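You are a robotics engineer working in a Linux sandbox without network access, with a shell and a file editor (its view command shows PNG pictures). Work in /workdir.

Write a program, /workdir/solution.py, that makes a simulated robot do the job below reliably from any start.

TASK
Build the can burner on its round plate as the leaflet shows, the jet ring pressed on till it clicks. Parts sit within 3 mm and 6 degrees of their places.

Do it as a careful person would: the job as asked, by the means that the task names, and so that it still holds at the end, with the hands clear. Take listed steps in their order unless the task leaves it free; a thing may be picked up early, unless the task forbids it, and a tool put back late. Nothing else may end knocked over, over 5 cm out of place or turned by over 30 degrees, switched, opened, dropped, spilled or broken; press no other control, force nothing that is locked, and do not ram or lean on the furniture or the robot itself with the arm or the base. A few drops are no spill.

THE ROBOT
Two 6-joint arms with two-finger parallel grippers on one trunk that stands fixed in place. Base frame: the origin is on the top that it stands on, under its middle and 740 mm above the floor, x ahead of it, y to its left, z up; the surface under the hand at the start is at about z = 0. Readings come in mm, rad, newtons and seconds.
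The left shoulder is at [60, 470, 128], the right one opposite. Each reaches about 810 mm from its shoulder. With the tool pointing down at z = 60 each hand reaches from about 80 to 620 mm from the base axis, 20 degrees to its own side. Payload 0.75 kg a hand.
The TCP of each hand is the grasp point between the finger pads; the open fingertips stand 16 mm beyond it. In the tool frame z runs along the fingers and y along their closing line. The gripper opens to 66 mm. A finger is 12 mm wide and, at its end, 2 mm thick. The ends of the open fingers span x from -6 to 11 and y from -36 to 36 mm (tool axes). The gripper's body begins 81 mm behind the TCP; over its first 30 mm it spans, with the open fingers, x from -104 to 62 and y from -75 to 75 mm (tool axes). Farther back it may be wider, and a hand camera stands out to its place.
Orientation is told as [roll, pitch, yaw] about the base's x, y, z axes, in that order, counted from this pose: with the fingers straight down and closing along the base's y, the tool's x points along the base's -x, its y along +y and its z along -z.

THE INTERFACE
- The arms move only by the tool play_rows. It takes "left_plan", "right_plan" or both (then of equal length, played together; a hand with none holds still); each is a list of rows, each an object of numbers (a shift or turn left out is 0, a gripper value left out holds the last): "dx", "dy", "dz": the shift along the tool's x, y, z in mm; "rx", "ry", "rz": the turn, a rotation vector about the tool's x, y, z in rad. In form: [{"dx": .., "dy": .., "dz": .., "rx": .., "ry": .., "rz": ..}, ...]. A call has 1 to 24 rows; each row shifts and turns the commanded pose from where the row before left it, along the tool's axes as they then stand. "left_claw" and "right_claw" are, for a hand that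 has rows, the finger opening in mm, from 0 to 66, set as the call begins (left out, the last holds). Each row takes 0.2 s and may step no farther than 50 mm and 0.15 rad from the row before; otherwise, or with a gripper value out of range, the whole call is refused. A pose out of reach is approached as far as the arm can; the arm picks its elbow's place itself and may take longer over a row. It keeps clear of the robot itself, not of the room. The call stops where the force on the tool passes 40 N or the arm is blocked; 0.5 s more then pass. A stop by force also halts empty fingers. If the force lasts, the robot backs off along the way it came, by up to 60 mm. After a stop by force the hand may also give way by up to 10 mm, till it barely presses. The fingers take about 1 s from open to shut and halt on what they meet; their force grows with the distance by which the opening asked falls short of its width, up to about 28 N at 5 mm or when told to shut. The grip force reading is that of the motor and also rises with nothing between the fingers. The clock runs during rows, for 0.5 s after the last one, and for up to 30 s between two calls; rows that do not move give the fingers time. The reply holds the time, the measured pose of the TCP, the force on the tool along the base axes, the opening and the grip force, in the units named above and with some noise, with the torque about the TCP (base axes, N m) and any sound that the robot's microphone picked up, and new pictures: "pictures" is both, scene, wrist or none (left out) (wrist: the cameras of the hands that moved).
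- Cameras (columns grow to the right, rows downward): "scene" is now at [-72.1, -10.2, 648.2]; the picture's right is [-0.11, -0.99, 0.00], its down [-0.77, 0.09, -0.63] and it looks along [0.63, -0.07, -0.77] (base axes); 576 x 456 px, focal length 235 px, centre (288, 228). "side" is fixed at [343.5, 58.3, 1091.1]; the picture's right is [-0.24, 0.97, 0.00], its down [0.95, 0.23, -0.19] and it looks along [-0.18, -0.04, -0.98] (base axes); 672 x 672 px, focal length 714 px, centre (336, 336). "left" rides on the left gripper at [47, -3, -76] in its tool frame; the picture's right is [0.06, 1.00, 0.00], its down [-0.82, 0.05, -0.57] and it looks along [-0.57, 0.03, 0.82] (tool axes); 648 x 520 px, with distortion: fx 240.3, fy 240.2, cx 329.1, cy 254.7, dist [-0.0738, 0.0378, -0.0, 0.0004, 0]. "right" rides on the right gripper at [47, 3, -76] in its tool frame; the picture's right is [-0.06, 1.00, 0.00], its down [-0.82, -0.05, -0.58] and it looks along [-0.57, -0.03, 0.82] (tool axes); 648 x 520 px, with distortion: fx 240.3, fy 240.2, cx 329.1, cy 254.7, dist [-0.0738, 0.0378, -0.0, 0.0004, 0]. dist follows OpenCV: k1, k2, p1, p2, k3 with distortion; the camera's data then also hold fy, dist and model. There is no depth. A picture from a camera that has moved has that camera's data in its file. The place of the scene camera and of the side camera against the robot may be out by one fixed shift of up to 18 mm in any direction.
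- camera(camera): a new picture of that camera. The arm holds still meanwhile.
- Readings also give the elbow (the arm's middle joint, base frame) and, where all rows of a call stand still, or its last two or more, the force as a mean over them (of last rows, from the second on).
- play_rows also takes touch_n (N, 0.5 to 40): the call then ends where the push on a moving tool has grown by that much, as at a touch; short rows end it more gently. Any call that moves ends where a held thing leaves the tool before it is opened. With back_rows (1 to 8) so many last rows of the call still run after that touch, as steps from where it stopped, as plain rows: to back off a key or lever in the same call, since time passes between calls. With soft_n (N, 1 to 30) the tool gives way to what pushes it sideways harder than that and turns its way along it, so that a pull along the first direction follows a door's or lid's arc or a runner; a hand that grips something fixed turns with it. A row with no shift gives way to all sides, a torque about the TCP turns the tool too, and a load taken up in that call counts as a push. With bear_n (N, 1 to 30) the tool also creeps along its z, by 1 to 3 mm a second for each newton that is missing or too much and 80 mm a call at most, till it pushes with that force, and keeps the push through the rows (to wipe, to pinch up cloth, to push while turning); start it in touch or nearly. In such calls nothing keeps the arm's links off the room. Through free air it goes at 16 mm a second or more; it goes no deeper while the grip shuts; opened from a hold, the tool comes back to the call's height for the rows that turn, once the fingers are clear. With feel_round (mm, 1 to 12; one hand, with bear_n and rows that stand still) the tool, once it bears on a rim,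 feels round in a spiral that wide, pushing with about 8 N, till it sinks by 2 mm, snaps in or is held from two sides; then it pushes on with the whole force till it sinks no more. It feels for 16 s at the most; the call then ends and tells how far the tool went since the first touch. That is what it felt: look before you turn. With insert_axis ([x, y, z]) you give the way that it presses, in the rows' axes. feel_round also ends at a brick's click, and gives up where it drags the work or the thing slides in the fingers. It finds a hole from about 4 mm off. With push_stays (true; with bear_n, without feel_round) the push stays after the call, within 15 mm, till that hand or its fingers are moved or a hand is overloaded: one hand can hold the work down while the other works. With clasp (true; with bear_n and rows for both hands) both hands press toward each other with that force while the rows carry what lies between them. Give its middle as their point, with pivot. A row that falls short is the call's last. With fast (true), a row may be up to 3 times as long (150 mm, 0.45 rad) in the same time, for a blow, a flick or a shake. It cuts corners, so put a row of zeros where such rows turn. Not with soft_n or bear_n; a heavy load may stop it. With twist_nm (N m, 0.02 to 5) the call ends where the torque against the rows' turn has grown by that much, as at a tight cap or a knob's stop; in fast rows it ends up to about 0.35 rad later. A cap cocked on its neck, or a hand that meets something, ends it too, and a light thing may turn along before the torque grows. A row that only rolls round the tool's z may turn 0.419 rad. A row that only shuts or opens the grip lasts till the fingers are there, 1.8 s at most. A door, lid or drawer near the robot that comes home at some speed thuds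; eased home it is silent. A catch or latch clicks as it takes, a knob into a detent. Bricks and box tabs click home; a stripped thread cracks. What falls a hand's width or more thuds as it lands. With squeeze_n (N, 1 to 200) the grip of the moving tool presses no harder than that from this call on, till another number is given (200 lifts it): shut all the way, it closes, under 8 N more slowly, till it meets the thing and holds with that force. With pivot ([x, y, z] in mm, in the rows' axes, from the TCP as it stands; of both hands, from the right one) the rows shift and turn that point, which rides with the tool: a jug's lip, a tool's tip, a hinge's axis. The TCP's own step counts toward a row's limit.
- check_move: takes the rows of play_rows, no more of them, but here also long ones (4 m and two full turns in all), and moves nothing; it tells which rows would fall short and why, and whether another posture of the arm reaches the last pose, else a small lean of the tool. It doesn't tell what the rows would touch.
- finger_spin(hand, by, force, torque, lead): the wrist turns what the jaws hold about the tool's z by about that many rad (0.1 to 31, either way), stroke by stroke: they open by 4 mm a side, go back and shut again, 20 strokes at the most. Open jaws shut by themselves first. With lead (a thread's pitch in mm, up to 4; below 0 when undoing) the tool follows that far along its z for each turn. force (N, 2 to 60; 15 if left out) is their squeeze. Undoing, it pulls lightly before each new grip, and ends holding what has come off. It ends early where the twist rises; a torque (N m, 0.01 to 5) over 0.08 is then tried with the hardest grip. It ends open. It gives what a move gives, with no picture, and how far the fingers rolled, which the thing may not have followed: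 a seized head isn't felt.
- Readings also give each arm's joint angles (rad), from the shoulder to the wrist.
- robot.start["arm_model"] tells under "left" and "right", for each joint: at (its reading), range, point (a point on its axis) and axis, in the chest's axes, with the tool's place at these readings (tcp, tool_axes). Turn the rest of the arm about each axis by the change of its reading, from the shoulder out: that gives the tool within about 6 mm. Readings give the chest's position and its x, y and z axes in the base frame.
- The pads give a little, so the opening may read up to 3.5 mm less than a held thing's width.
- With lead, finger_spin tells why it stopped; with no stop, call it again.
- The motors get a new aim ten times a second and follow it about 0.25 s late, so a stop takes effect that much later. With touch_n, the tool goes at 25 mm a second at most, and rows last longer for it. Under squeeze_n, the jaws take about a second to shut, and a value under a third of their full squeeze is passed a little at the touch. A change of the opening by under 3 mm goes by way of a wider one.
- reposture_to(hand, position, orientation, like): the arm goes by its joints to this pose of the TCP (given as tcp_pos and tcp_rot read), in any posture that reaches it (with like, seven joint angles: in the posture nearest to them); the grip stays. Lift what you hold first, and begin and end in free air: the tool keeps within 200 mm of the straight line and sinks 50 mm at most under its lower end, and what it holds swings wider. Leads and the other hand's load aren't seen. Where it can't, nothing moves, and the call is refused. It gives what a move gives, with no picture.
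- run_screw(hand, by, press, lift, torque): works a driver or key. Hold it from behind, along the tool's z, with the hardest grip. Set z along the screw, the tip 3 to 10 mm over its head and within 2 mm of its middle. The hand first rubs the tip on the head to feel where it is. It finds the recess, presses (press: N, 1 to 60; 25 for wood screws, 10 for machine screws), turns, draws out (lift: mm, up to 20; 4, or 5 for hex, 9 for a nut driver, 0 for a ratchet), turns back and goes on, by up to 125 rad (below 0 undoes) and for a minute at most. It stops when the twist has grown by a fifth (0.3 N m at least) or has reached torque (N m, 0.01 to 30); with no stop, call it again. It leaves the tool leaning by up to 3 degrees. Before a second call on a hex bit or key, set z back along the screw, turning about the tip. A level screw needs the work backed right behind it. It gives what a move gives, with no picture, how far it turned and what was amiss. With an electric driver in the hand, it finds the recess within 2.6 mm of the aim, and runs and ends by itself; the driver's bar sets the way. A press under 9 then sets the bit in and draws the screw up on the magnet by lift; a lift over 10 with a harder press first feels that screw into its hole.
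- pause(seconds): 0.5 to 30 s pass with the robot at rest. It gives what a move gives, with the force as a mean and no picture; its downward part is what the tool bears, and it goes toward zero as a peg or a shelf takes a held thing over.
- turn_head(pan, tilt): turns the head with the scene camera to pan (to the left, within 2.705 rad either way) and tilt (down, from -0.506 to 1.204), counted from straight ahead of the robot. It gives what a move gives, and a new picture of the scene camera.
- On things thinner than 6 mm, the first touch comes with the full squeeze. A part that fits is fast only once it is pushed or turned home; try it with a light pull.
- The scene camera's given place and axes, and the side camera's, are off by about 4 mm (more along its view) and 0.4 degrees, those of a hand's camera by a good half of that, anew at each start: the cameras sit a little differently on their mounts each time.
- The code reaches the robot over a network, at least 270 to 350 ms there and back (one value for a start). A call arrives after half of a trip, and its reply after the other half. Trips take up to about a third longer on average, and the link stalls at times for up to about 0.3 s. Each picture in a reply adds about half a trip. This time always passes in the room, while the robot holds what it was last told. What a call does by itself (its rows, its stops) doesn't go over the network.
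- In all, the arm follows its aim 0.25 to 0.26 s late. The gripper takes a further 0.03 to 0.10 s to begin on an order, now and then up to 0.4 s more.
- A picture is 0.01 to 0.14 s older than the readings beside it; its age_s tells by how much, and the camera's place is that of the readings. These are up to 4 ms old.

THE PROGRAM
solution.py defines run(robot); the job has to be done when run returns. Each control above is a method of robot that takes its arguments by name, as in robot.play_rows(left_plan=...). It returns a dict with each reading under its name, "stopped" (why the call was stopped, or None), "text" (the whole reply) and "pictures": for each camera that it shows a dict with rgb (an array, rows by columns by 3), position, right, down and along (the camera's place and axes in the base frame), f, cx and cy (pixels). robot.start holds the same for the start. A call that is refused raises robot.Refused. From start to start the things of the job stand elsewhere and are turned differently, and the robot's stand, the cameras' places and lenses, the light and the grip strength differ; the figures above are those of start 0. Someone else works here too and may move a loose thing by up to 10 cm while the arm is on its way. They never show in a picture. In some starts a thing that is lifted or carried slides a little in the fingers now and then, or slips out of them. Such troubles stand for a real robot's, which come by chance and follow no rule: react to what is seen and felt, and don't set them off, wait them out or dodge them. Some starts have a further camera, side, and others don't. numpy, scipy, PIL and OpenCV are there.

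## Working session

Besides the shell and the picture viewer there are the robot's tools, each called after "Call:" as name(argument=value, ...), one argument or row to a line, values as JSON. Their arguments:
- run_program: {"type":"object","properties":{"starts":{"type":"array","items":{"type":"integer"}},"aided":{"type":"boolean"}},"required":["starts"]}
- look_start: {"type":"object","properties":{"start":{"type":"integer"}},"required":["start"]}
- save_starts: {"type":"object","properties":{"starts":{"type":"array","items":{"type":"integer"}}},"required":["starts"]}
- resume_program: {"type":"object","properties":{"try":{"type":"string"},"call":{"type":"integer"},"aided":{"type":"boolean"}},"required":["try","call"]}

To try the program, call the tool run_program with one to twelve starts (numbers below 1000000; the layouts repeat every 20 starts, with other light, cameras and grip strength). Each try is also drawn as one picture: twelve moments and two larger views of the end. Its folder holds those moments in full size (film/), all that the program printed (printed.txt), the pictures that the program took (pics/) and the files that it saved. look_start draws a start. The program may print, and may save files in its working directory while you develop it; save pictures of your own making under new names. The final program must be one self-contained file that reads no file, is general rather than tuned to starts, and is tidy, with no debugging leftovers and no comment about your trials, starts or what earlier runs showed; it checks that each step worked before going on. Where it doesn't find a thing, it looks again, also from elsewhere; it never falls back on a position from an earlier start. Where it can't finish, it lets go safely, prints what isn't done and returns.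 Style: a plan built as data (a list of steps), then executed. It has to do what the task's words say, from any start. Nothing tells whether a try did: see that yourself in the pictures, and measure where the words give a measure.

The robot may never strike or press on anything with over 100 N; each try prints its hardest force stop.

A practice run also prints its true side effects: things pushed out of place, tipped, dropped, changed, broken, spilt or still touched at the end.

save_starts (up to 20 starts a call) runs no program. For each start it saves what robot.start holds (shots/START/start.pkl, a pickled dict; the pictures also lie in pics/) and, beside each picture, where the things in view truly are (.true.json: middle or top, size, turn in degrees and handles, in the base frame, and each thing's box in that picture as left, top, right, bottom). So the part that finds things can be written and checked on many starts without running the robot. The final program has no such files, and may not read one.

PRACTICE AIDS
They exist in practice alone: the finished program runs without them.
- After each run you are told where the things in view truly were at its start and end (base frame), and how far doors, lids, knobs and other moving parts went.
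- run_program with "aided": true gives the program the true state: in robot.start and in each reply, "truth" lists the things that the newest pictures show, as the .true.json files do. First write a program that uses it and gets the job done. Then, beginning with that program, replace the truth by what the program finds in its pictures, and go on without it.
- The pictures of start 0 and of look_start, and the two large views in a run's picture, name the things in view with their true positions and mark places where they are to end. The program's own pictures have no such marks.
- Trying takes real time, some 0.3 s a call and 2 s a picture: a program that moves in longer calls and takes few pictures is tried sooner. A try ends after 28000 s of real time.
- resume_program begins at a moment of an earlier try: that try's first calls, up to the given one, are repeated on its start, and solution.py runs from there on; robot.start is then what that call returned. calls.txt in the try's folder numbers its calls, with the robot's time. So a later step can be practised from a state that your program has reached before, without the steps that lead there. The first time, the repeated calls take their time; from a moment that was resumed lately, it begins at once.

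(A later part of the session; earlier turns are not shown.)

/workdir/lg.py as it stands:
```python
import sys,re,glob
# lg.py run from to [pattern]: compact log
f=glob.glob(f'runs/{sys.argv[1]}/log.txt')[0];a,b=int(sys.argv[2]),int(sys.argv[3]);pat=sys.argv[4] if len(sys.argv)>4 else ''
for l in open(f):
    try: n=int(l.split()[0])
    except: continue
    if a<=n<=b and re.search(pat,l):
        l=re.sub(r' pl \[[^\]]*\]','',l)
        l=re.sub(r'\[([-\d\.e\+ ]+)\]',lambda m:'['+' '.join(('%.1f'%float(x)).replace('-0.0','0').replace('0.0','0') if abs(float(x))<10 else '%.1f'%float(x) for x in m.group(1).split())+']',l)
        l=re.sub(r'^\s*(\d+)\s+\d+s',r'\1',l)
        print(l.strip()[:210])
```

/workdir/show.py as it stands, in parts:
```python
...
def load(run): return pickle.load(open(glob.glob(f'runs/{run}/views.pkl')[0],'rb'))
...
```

View /workdir/v/a.png

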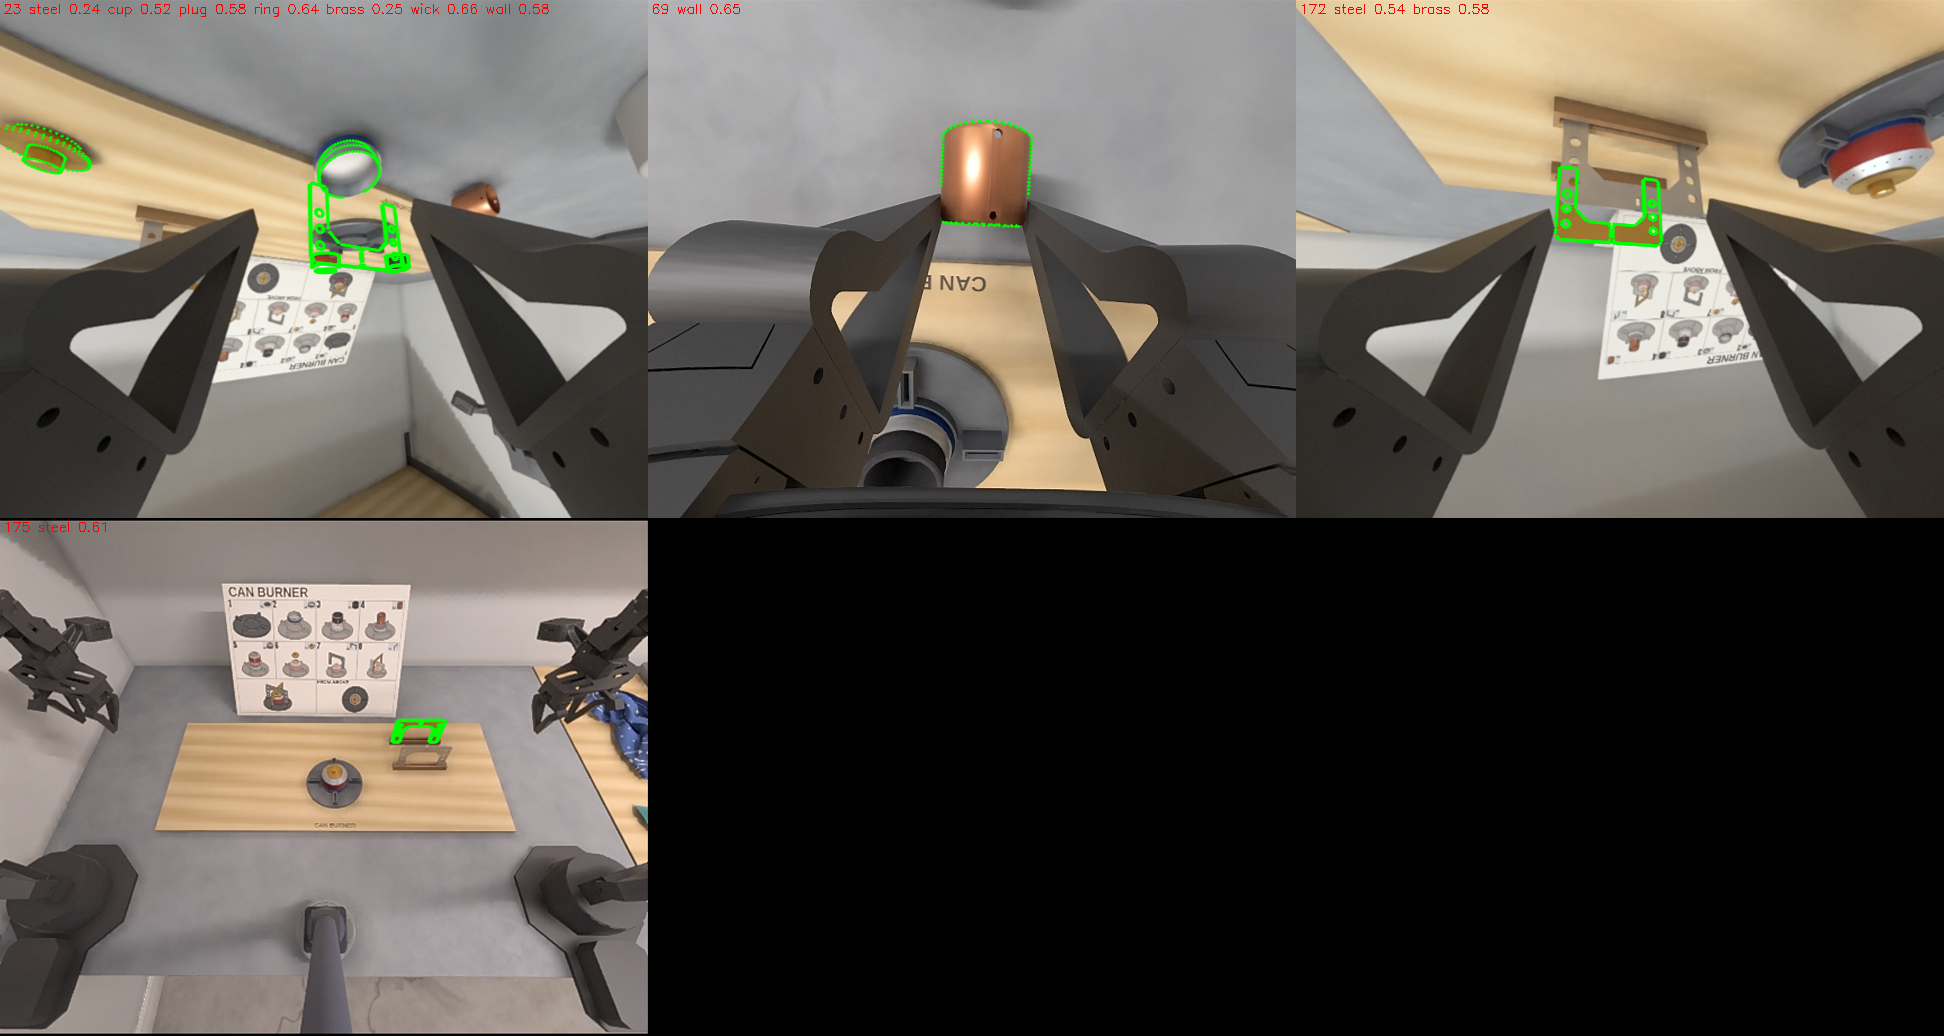

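```bash
cd /workdir && python3 lg.py 017_start0 0 999 'plug' | grep -v stock | cut -c1-150 | awk 'NR<=8 || NR>=17 && NR<=42'; python3 lg.py 017_start7 0 999 'grip wall|held wall' | cut -c1-150 | head -16; python3 -c "
import pickle;print([j['range'] for j in pickle.load(open('shots/0/start.pkl','rb'))['arm_model']['left']['joints']])"
```

```text
17 detect plug 0.17 [498.0 -290.0 15.0] t81 0.16 [286.0 340.0 14.0] t90
19 detect plug 0.26 [376.0 -167.0 16.0] t21 0.23 [416.0 -217.0 2.0] t20
22 detect plug 0.22 [397.0 -250.0 13.0] t35 0.18 [394.0 -202.0 16.0] t35
25 detect plug 0.22 [590.0 -336.0 28.0] t88 0.17 [464.0 -29.0 15.0] t18
26 detect plug 0.19 [494.0 223.0 7.0] t29 0.15 [437.0 -273.0 10.0] t24
28 detect plug 0.18 [467.0 245.0 11.0] t17 0.15 [265.0 16.0 6.0] t20
29 detect plug 0.20 [495.0 211.0 21.0] t160 0.17 [462.0 -13.0 16.0] t16
30 detect plug 0.18 [500.0 243.0 6.0] t29 0.15 [440.0 334.0 18.0] t30
149 detect plug 0.50 [507.0 -305.0 0] t4 0.25 [457.0 -239.0 26.0] t88
149 grip plug ('right', 'tip [0 -1.6 12.1] lean -18')
151 examine plug [505.6 -305.6 11.3] axis [2.1 0] plug 0.69/131
151 TROUBLE in pick the right hand cannot get at the brass filler plug
154 detect plug 0.49 [507.0 -305.0 -1.0] t4 0.22 [433.0 -232.0 22.0] t90
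154 grip plug ('right', 'tip [0 -1.6 12.1] lean -18')
156 examine plug [505.7 -305.8 11.6] axis [1.9 -0.5] plug 0.65/131
156 TROUBLE in pick the right hand cannot get at the brass filler plug
159 detect plug 0.49 [507.0 -305.0 -1.0] t4 0.21 [432.0 -235.0 25.0] t90
159 grip plug ('right', 'tip [0 -1.6 12.1] lean -18')
161 examine plug [505.6 -305.9 11.7] axis [2.4 -0.9] plug 0.68/128
161 TROUBLE in pick the right hand cannot get at the brass filler plug
164 detect plug 0.49 [507.0 -305.0 -1.0] t3 0.27 [440.0 -117.0 22.0] t91
164 grip plug ('right', 'tip [0 -1.6 12.1] lean -18')
166 examine plug [505.4 -305.9 11.6] axis [1.2 0.1] plug 0.71/132
166 TROUBLE in pick the right hand cannot get at the brass filler plug
169 detect plug 0.49 [507.0 -305.0 0] t4 0.21 [432.0 -234.0 27.0] t91
169 grip plug ('right', 'tip [0 -1.6 12.1] lean -18')
171 examine plug [505.5 -305.8 11.7] axis [2.5 -0.9] plug 0.72/131
172 examine plug [505.5 -306.0 11.3] axis [5.3 -2.4] plug 0.75/124
174 examine plug [505.4 -305.8 11.4] axis [3.7 -0.8] plug 0.74/125
176 examine plug [505.6 -305.9 11.9] axis [3.1 0.1] plug 0.68/121
177 examine plug [505.8 -305.8 11.9] axis [2.9 0.1] plug 0.70/121
178 held plug w 12.7 d [-0.9 -0.8 -0.1 -1.3 -0.4 0] rel [204.5 -289.4 -49.4] [2.0 -0.7] F 5.3 plug 0.75/68
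179 held plug w 12.7 d [-0.1 -0.2 0.1 -0.7 0 0] rel [206.2 -295.1 -21.8] [1.8 -5.6] F -5.9 plug 0.78/71
182 held plug w 12.7 d [0.1 0 -0.6 -0.4 0 0] rel [-60.8 -67.4 57.1] [-0.2 -5.2] F 4.1 plate 0.69/267 plug 0.76/72
63 grip wall ('left', 'tip [0 -1.6 25.1] lean -18')
70 held wall w 34.6 d [1.0 0.9 -0.7 0.4 0.9 -0.1] rel [-127.8 -20.6 -15.8] [-18.0 -0.8] F 1.5 wall 0.51/135
71 held wall w 34.3 d [-0.2 -4.1 2.2 -4.8 0.2 0.5] rel [-131.1 -21.1 13.3] [-13.6 0.9] F -7.5 wall 0.50/139
73 held wall w 34.0 d [-0.3 -0.1 -0.1 0.1 0.4 0] rel [0 -2.0 50.7] [-0.1 0.8] F 4.2 plate 0.74/350 wall 0.48/138
74 held wall w 34.0 d [0 -0.2 -1.1 -0.6 0.2 0] rel [-0.3 -1.1 42.5] [-0.4 -0.1] F 3.2 plate 0.76/335 wall 0.53/138
75 held wall w 34.0 d [0 -0.1 -0.4 -0.2 -0.1 0] rel [0.4 -0.2 36.7] [0.1 -0.3] F 4.0 plate 0.74/329 wall 0.48/137
76 held wall w 34.0 d [-0.2 0.1 0.2 0.3 0.3 0] rel [0.4 -1.3 30.4] [0.2 0.2] F 4.2 plate 0.75/332 wall 0.56/137
77 held wall w 34.0 d [1.0 -5.9 4.4 -7.4 0.5 0.4] rel [2.6 7.4 41.2] [-5.1 -5.9] F -6.9 plate 0.75/335 wall 0.55/135
78 held wall w 34.0 d [0.1 8.7 -6.3 10.2 0.8 -0.8] rel [-5.7 -5.3 26.8] [6.9 7.0] F -2.1 plate 0.75/330 wall 0.79/128
79 held wall w 34.0 d [0.4 -6.0 4.1 -10.0 0.2 0.6] rel [2.6 6.2 44.0] [-6.7 -7.5] F -2.0 plate 0.74/338 wall 0.61/133
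80 held wall w 34.0 d [-0.1 1.7 -1.2 2.2 0.1 0] rel [-1.0 -0.3 32.9] [1.9 0.8] F -0.3 plate 0.75/333 wall 0.60/133
81 held wall w 34.0 d [-0.4 4.0 -2.0 6.4 0.1 -0.3] rel [-2.6 -2.7 27.3] [4.7 4.4] F 1.4 plate 0.76/331 wall 0.76/133
82 held wall w 34.0 d [-0.1 0.5 0.2 1.0 0.3 0] rel [-0.3 1.1 40.6] [0.9 0.4] F -1.8 plate 0.75/337 wall 0.71/127
83 held wall w 34.0 d [-0.1 0.3 -0.3 0.5 0.1 -0.1] rel [0.1 1.3 34.1] [0.6 -0.1] F 0.6 plate 0.75/336 wall 0.68/125
84 held wall w 34.0 d [0.1 -5.8 3.6 -9.6 0.1 0.5] rel [4.0 3.9 32.1] [-6.3 -7.0] F 3.3 plate 0.75/337 wall 0.57/135
85 held wall w 34.0 d [-0.1 0.2 -0.4 0 0.2 0] rel [-0.2 -0.2 42.2] [-0.1 -0.2] F -1.0 plate 0.74/336 wall 0.52/138Traceback (most recent call last):
  File "<string>", line 2, in <module>
    import pickle;print([j['range'] for j in pickle.load(open('shots/0/start.pkl','rb'))['arm_model']['left']['joints']])
                                             ~~~~~~~~~~~~~~~~~~~~~~~~~~~~~~~~~~~~~~~~~~~~~~~~~~~~~~~~~~~~~~~~^^^^^^^^^^
KeyError: 'joints'
```

```bash
cd /workdir && python3 lg.py 017_start0 178 190 | grep -v stock | cut -c1-190 ; python3 -c "
import pickle;m=pickle.load(open('shots/0/start.pkl','rb'))['arm_model']['left'];print(m['range'])"; python3 show.py 017_start7 70 76 77 78 81 84
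```

```text
178 held plug w 12.7 d [-0.9 -0.8 -0.1 -1.3 -0.4 0] rel [204.5 -289.4 -49.4] [2.0 -0.7] F 5.3 plug 0.75/68
179 held plug w 12.7 d [-0.1 -0.2 0.1 -0.7 0 0] rel [206.2 -295.1 -21.8] [1.8 -5.6] F -5.9 plug 0.78/71
182 held plug w 12.7 d [0.1 0 -0.6 -0.4 0 0] rel [-60.8 -67.4 57.1] [-0.2 -5.2] F 4.1 plate 0.69/267 plug 0.76/72
183 held plug w 12.7 d [0 0 -0.1 -0.2 0 0] rel [-60.2 -67.1 49.1] [-0.3 -5.3] F 4.6 plate 0.69/266 plug 0.77/72
184 held plug w 12.7 d [0 0 0 0 0 0] rel [-53.5 -65.1 37.4] [-0.2 -5.5] F 3.8 plate 0.70/263 plug 0.77/72
185 held plug w 12.7 d [0 0 0.1 0 0 0] rel [-50.6 -62.9 15.6] [-0.3 -5.1] F 3.6 plate 0.70/264 plug 0.76/72
186 held plug w 12.7 d [0 0 0 0 0 0] rel [-50.5 -63.3 23.9] [0 -4.8] F -7.2 plate 0.72/261 plug 0.76/72
187 held plug w 12.7 d [0 0 0 0 0 0] rel [-51.4 -60.6 21.8] [-0.3 -5.4] F 1.0 plate 0.71/267 plug 0.77/72
188 held plug w 12.7 d [0 0 0.1 0.1 0 0] rel [-49.1 -56.6 15.1] [-0.4 -6.7] F 3.3 plate 0.72/269 plug 0.77/72
189 held plug w 12.7 d [0 0 0 0 0 0] rel [-49.1 -57.8 20.2] [-0.1 -5.9] F -6.3 plate 0.72/267 plug 0.77/72
190 held plug w 12.7 d [0 0 0 0 0 0] rel [-49.5 -54.5 18.5] [-0.3 -6.9] F 3.1 plate 0.72/265 plug 0.78/72
[[-3.05433, 3.05433], [-1.81514, 1.22173], [0.0, 0.0], [0.03491, 3.10669], [-3.05433, 3.05433], [-1.8326, 2.19911], [-3.05433, 3.05433]]
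```

View /workdir/v/a.png

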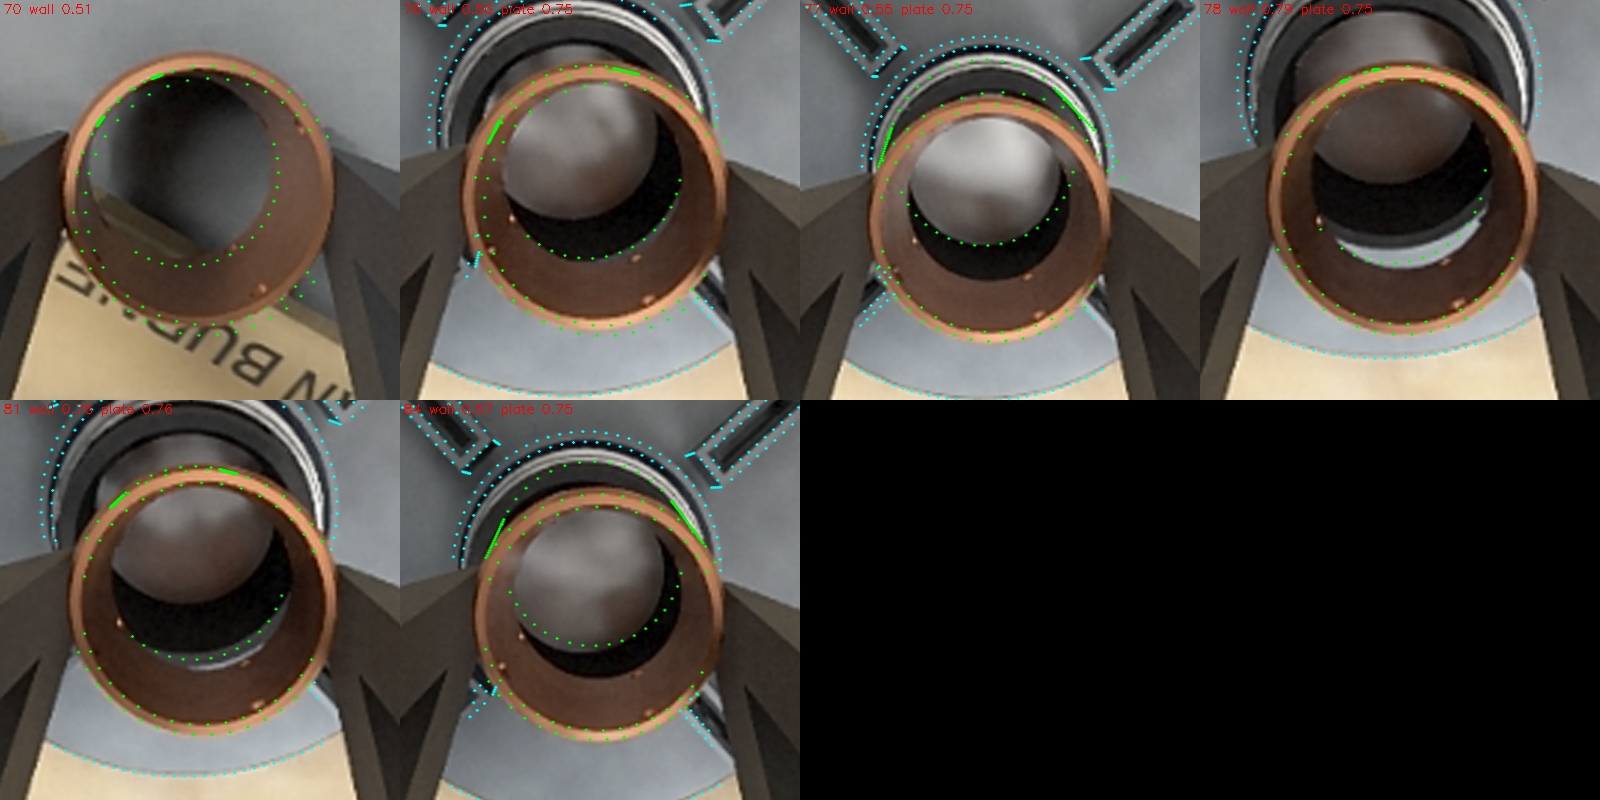

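```bash
cd /workdir && ls && wc -l src/* dev.py && cat src/a_head.py src/b_shapes.py
```

```text
an1.py
an10.py
an2.py
an3.py
an4.py
an5.py
an6.py
an7.py
an8.py
an9.py
build.py
col.py
dev.py
ed.py
ev1.py
ev2.py
ev3.py
lg.py
lib0.py
lib1.py
mont.py
moves.py
old_g_find_truth.py
pics
plot.py
refine.py
res.py
runs
shots
show.py
show_truth.py
slides.py
solution.py
src
st2.py
start0
t.py
t1.py
v
   81 src/a_head.py
  194 src/b_shapes.py
  206 src/c_vision.py
  186 src/d_arm.py
   66 src/e_parts.py
  133 src/f_bench.py
  145 src/g_find.py
  131 src/h_hand.py
  210 src/i_job.py
   90 dev.py
 1442 total
"""Builds the can burner on its plate in the leaflet's order.

The head camera finds the parts roughly. Each hand's camera then measures them by
fitting their known edges, and guides every grasp and every insertion. Lengths are
in mm, angles in rad, and a pose is a 4 x 4 matrix.
"""
from dataclasses import dataclass
from itertools import product

import cv2
import numpy as np
from numpy.linalg import inv, norm
from scipy.optimize import least_squares
from scipy.spatial.transform import Rotation

DEG = np.pi / 180


class Trouble(Exception):
    """A move or a check did not come out as it should."""


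# ---------------------------------------------------------------- geometry

def twist(vector):
    """The pose for a shift and a rotation vector, six numbers in all."""
    pose = np.eye(4)
    pose[:3, :3] = cv2.Rodrigues(np.array(vector[3:], float))[0]
    pose[:3, 3] = vector[:3]
    return pose


def untwist(pose):
    return np.r_[pose[:3, 3], Rotation.from_matrix(pose[:3, :3]).as_rotvec()]


def shift(x=0.0, y=0.0, z=0.0):
    return twist((x, y, z, 0, 0, 0))


def turn(x=0.0, y=0.0, z=0.0):
    return twist((0, 0, 0, x, y, z))


def apply(pose, points):
    return points @ pose[:3, :3].T + pose[:3, 3]


def unit(vectors):
    return vectors / (norm(vectors, axis=-1, keepdims=True) + 1e-12)


def tilt_of(pose):
    return np.arccos(np.clip(pose[2, 2], -1, 1))


def yaw_of(pose):
    return np.arctan2(pose[1, 0] - pose[0, 1], pose[0, 0] + pose[1, 1])


def levelled(pose):
    return shift(*pose[:3, 3]) @ turn(z=yaw_of(pose))


def pointing(yaw, lean):
    """Fingers down, turned by yaw, their tips leaning away from the camera's side."""
    return turn(z=yaw) @ turn(y=np.pi - lean)


@dataclass
class Block:
    """An obstacle: a box that stands on its pose, widened all round by a radius."""
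    pose: np.ndarray
    size: tuple
    radius: float = 0.0

    def distance(self, points):
        half = np.array(self.size) / 2
        beyond = np.abs(apply(inv(self.pose), points) - (0, 0, half[2])) - half
        aside = norm(np.maximum(beyond[:, :2], 0), axis=1) - self.radius
        return np.hypot(np.maximum(aside, 0), np.maximum(beyond[:, 2], 0))
# ---------------------------------------------------------------- shapes

def circle(radius, z, count=60):
    """Points round the z axis, each with its tangent: rows of six numbers."""
    angle = (np.arange(count) + 0.5) * 2 * np.pi / count
    cos, sin = np.cos(angle), np.sin(angle)
    return np.c_[radius * cos, radius * sin, np.full(count, z), -sin, cos, np.zeros(count)]


def line(start, end, spacing=2.5):
    """Points between two ends, each with its tangent."""
    span = np.subtract(end, start)
    count = max(2, round(norm(span) / spacing))
    share = (np.arange(count)[:, None] + 1) / (count + 1)
    return np.c_[start + share * span, np.tile(unit(span), (count, 1))]


def sides(corners):
    return zip(corners, corners[1:] + corners[:1])


def stencil(corners):
    """A test of whether points (a >= 0, b) lie inside a polygon."""
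    cells = np.zeros((1000, 1000), np.uint8)
    cv2.fillPoly(cells, [np.round(np.add(corners, (0, 1)) * 10).astype(np.int32)], 1)

    def cell(value):
        return np.clip(value * 10 + 0.5, 0, 999).astype(np.int32)

    return lambda a, b: cells[cell(b + 1), cell(a)] > 0


class Shape:
    """A rigid thing as a camera sees it. Its origin is the middle of its underside."""
    size = (0.0, 0.0, 0.0)
    radius = 0.0
    paint = ()

    def __init__(self, edges):
        self.sharp = np.vstack(edges)
        self.hull = self.sharp[::3, :3]

    @property
    def centre(self):
        return np.array([0, 0, self.size[2] / 2])

    @property
    def bound(self):
        return norm(np.array(self.size) / 2 + (self.radius, 0, 0))

    def block(self, pose):
        return Block(pose, self.size, self.radius)

    def resting(self, way):
        """Its pose, turned this way, with its middle over the origin and its lowest point at z = 0."""
        return shift(*-apply(way, self.centre)[:2], -apply(way, self.hull)[:, 2].min()) @ way

    def edges(self, eye):
        return self.sharp

    def edge_on(self, eye):
        return False

    def solid(self, points):
        return np.zeros(points.shape[:-1], bool)

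    def hides(self, points, eye):
        """Which of the points this shape hides from the eye."""
        rays = unit(eye - points)
        nearest = ((self.centre - points) * rays).sum(1, keepdims=True)
        hidden = norm(points + nearest * rays - self.centre, axis=1) < self.bound
        lengths = nearest[hidden] + np.arange(-self.bound, self.bound, 0.5)
        probes = points[hidden, None] + lengths[..., None] * rays[hidden, None]
        hidden[hidden] = (self.solid(probes.astype(np.float32)) & (lengths > 1.2)).any(1)
        return hidden


class Round(Shape):
    """A turned part, given by its section (radius, z) and the corners that show as rims."""
    spins = np.arange(24) * 15 * DEG
    ways = [turn(z=yaw * DEG) @ turn(y=tilt * DEG)
            for tilt, step in ((0, 360), (25, 90), (90, 20), (180, 360)) for yaw in range(0, 360, step)]

    def __init__(self, section, rims, paint):
        super().__init__([circle(*section[i], max(36, round(section[i][0] * 2.5))) for i in rims])
        self.inside = stencil(section)
        self.hull = np.vstack([circle(*corner, 16)[:, :3] for corner in section if corner[0]])
        self.flanks = [(low, high) for low, high in sides(section)
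                       if high[1] - low[1] > 5 and abs(high[0] - low[0]) < 1]
        self.radius, height = np.max(section, axis=0)
        self.size = (0, 0, height)
        self.paint = [(colour, circle(radius, z, 20)[:, :3]) for colour, radius, z in paint]

    def edges(self, eye):
        found = [self.sharp]
        for (low, high), sign in product(self.flanks, (-1, 1)):
            if low[0] < norm(eye[:2]):
                angle = np.arctan2(eye[1], eye[0]) + sign * np.arccos(low[0] / norm(eye[:2]))
                ends = [(r * np.cos(angle), r * np.sin(angle), z) for r, z in (low, high)]
                found.append(line(*ends, 1.5))
        return np.vstack(found)

    def solid(self, points):
        return self.inside(np.sqrt(points[..., 0] ** 2 + points[..., 1] ** 2) + 0.2, points[..., 2])


class Plate(Round):
    """The priming plate: a disc with a seat for the cup and four slotted blocks."""
    NEAR, FAR, HALF, TOP = 33.35, 58.65, 4.47, 22.0
    ways = [turn(z=yaw * DEG) for yaw in range(-40, 41, 10)]

    def __init__(self):
        super().__init__([(0, 0), (64, 2), (64, 7.9), (30.3, 7.9), (30.3, 11.8), (28.2, 11.8),
                          (27, 8), (0, 8)], (1, 2, 4, 5),
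                         [("slate", radius, 8) for radius in (15, 36, 46, 54, 61)])
        self.size = (0, 0, self.TOP)
        edges = []
        for inset in (1.78, 0):
            near, far, half = self.NEAR + inset, self.FAR - inset, self.HALF - inset
            corners = [(near, -half), (far, -half), (far, half), (near, half)]
            edges += [line((*a, self.TOP), (*b, self.TOP)) for a, b in sides(corners)]
        edges += [line((*corner, 8), (*corner, self.TOP)) for corner in corners]
        vectors = np.vstack(edges).reshape(-1, 3)
        self.sharp = np.vstack([self.sharp] + [apply(turn(z=k * 90 * DEG), vectors).reshape(-1, 6)
                                               for k in range(4)])

    def solid(self, points):
        x, y, z = np.abs(points[..., 0]), np.abs(points[..., 1]), points[..., 2]
        along, across = np.maximum(x, y), np.minimum(x, y)
        block = (along > self.NEAR) & (along < self.FAR) & (across < self.HALF) & (z < self.TOP)
        return block | super().solid(points)


class Support(Shape):
    """A pot support: an arch of sheet in its y-z plane, notched from above or from below."""
    size = (2.0, 110.0, 78.0)
    spins = (0.0, np.pi)
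    ways = [turn(y=lean * DEG) for lean in (0, -3, 3)]

    def __init__(self, colour, notch_up):
        arch = [(25, 58), (37, 46), (37, 0), (55, 0), (55, 74), (51, 78)]
        if notch_up:
            half = [(0, 58), *arch, (3.5, 78), (1.5, 74), (1.5, 68), (0, 68)]
        else:
            half = [(0, 68), (1.5, 68), (1.5, 62), (3.5, 58), *arch, (0, 78)]
        edges = [line((0, *a), (0, *b)) for a, b in zip(half, half[1:])]
        for z in (30, 46, 62):
            hole = circle(3.8, 0, 10)[:, [2, 0, 1, 5, 3, 4]]
            edges.append(hole * (1, 1, 1, -1, -1, -1) + (0, 46, z, 0, 0, 0))
        super().__init__(edges + [edge * (1, -1, 1, 1, 1, -1) for edge in edges])
        self.inside = stencil(half)
        spots = [(y, 68) for y in range(8, 40, 4)] + list(product((40, 46, 52), (22, 38, 54, 70)))
        self.paint = [(colour, np.array([(x, sign * y, z) for y, z in spots]))
                      for x, sign in product((-1, 1), repeat=2)]

    def edges(self, eye):
        """The outline: on the far face where the cut side shows, else on the near one."""
        outward = np.cross(self.sharp[:, 3:], (1, 0, 0))
        cut_shows = ((eye - self.sharp[:, :3]) * outward).sum(1) > 0
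        edges = self.sharp.copy()
        edges[:, 0] = np.where(cut_shows, -1, 1) * np.sign(eye[0])
        return np.vstack([edges, edges[cut_shows] * (-1, 1, 1, 1, 1, 1)])

    def edge_on(self, eye):
        return abs(unit(eye - self.centre)[0]) < 0.2

    def solid(self, points):
        return (np.abs(points[..., 0]) < 0.999) & self.inside(np.abs(points[..., 1]), points[..., 2])


def finger_edges(opening):
    """The edges of both fingers that a hand's own camera sees, in the tool's frame."""
    ends = [((-1.5, 0, 16), (6.7, 0, 16)), ((-1.21, 0, 16), (-17.49, 4.45, -30)),
            ((8.66, 1.87, 16), (17.92, 21.68, -30))]
    return Shape([line(*(np.add(pair, (0, opening / 2, 0)) * (1, sign, 1)), 1.5)
                  for pair, sign in product(ends, (-1, 1))])


def hand_spheres(opening):
    """Spheres (x, y, z, radius) that cover the hand, in the tool's frame."""
    sections = [(16, -1.5, 9, 2, 0), (8, -4, 10, 5.5, 0), (-2, -8, 12, 10, 1), (-15, -12, 15, 15, 3),
                (-30, -17.5, 18, 22, 5), (-45, -22, 21, 40, 7), (-62, -26, 24, 42, 8)]
    fingers = [(x, sign * (opening / 2 + out), z, radius) for z, low, high, thick, radius in sections
               for x, out, sign in product((low, (low + high) / 2, high), (0, thick), (-1, 1))]
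    body = product(np.linspace(-98, 56, 8), np.linspace(-69, 69, 7), (-87, -125), (12,))
    camera = product((35, 62), (-18, 0, 18), (-72,), (12,))
    wrist = [(0, 0, -160, 55), (0, 0, -200, 55)]
    return np.array([*fingers, *body, *camera, *wrist], float)


def hand_blocks(tool):
    """A hand as an obstacle to the other one: fingers, body and wrist."""
    return [Block(tool @ shift(z=-60), (50, 100, 76)), Block(tool @ shift(-21, 0, -140), (166, 150, 70)),
            Block(tool @ shift(z=-250), (0, 0, 110), 55)]
```

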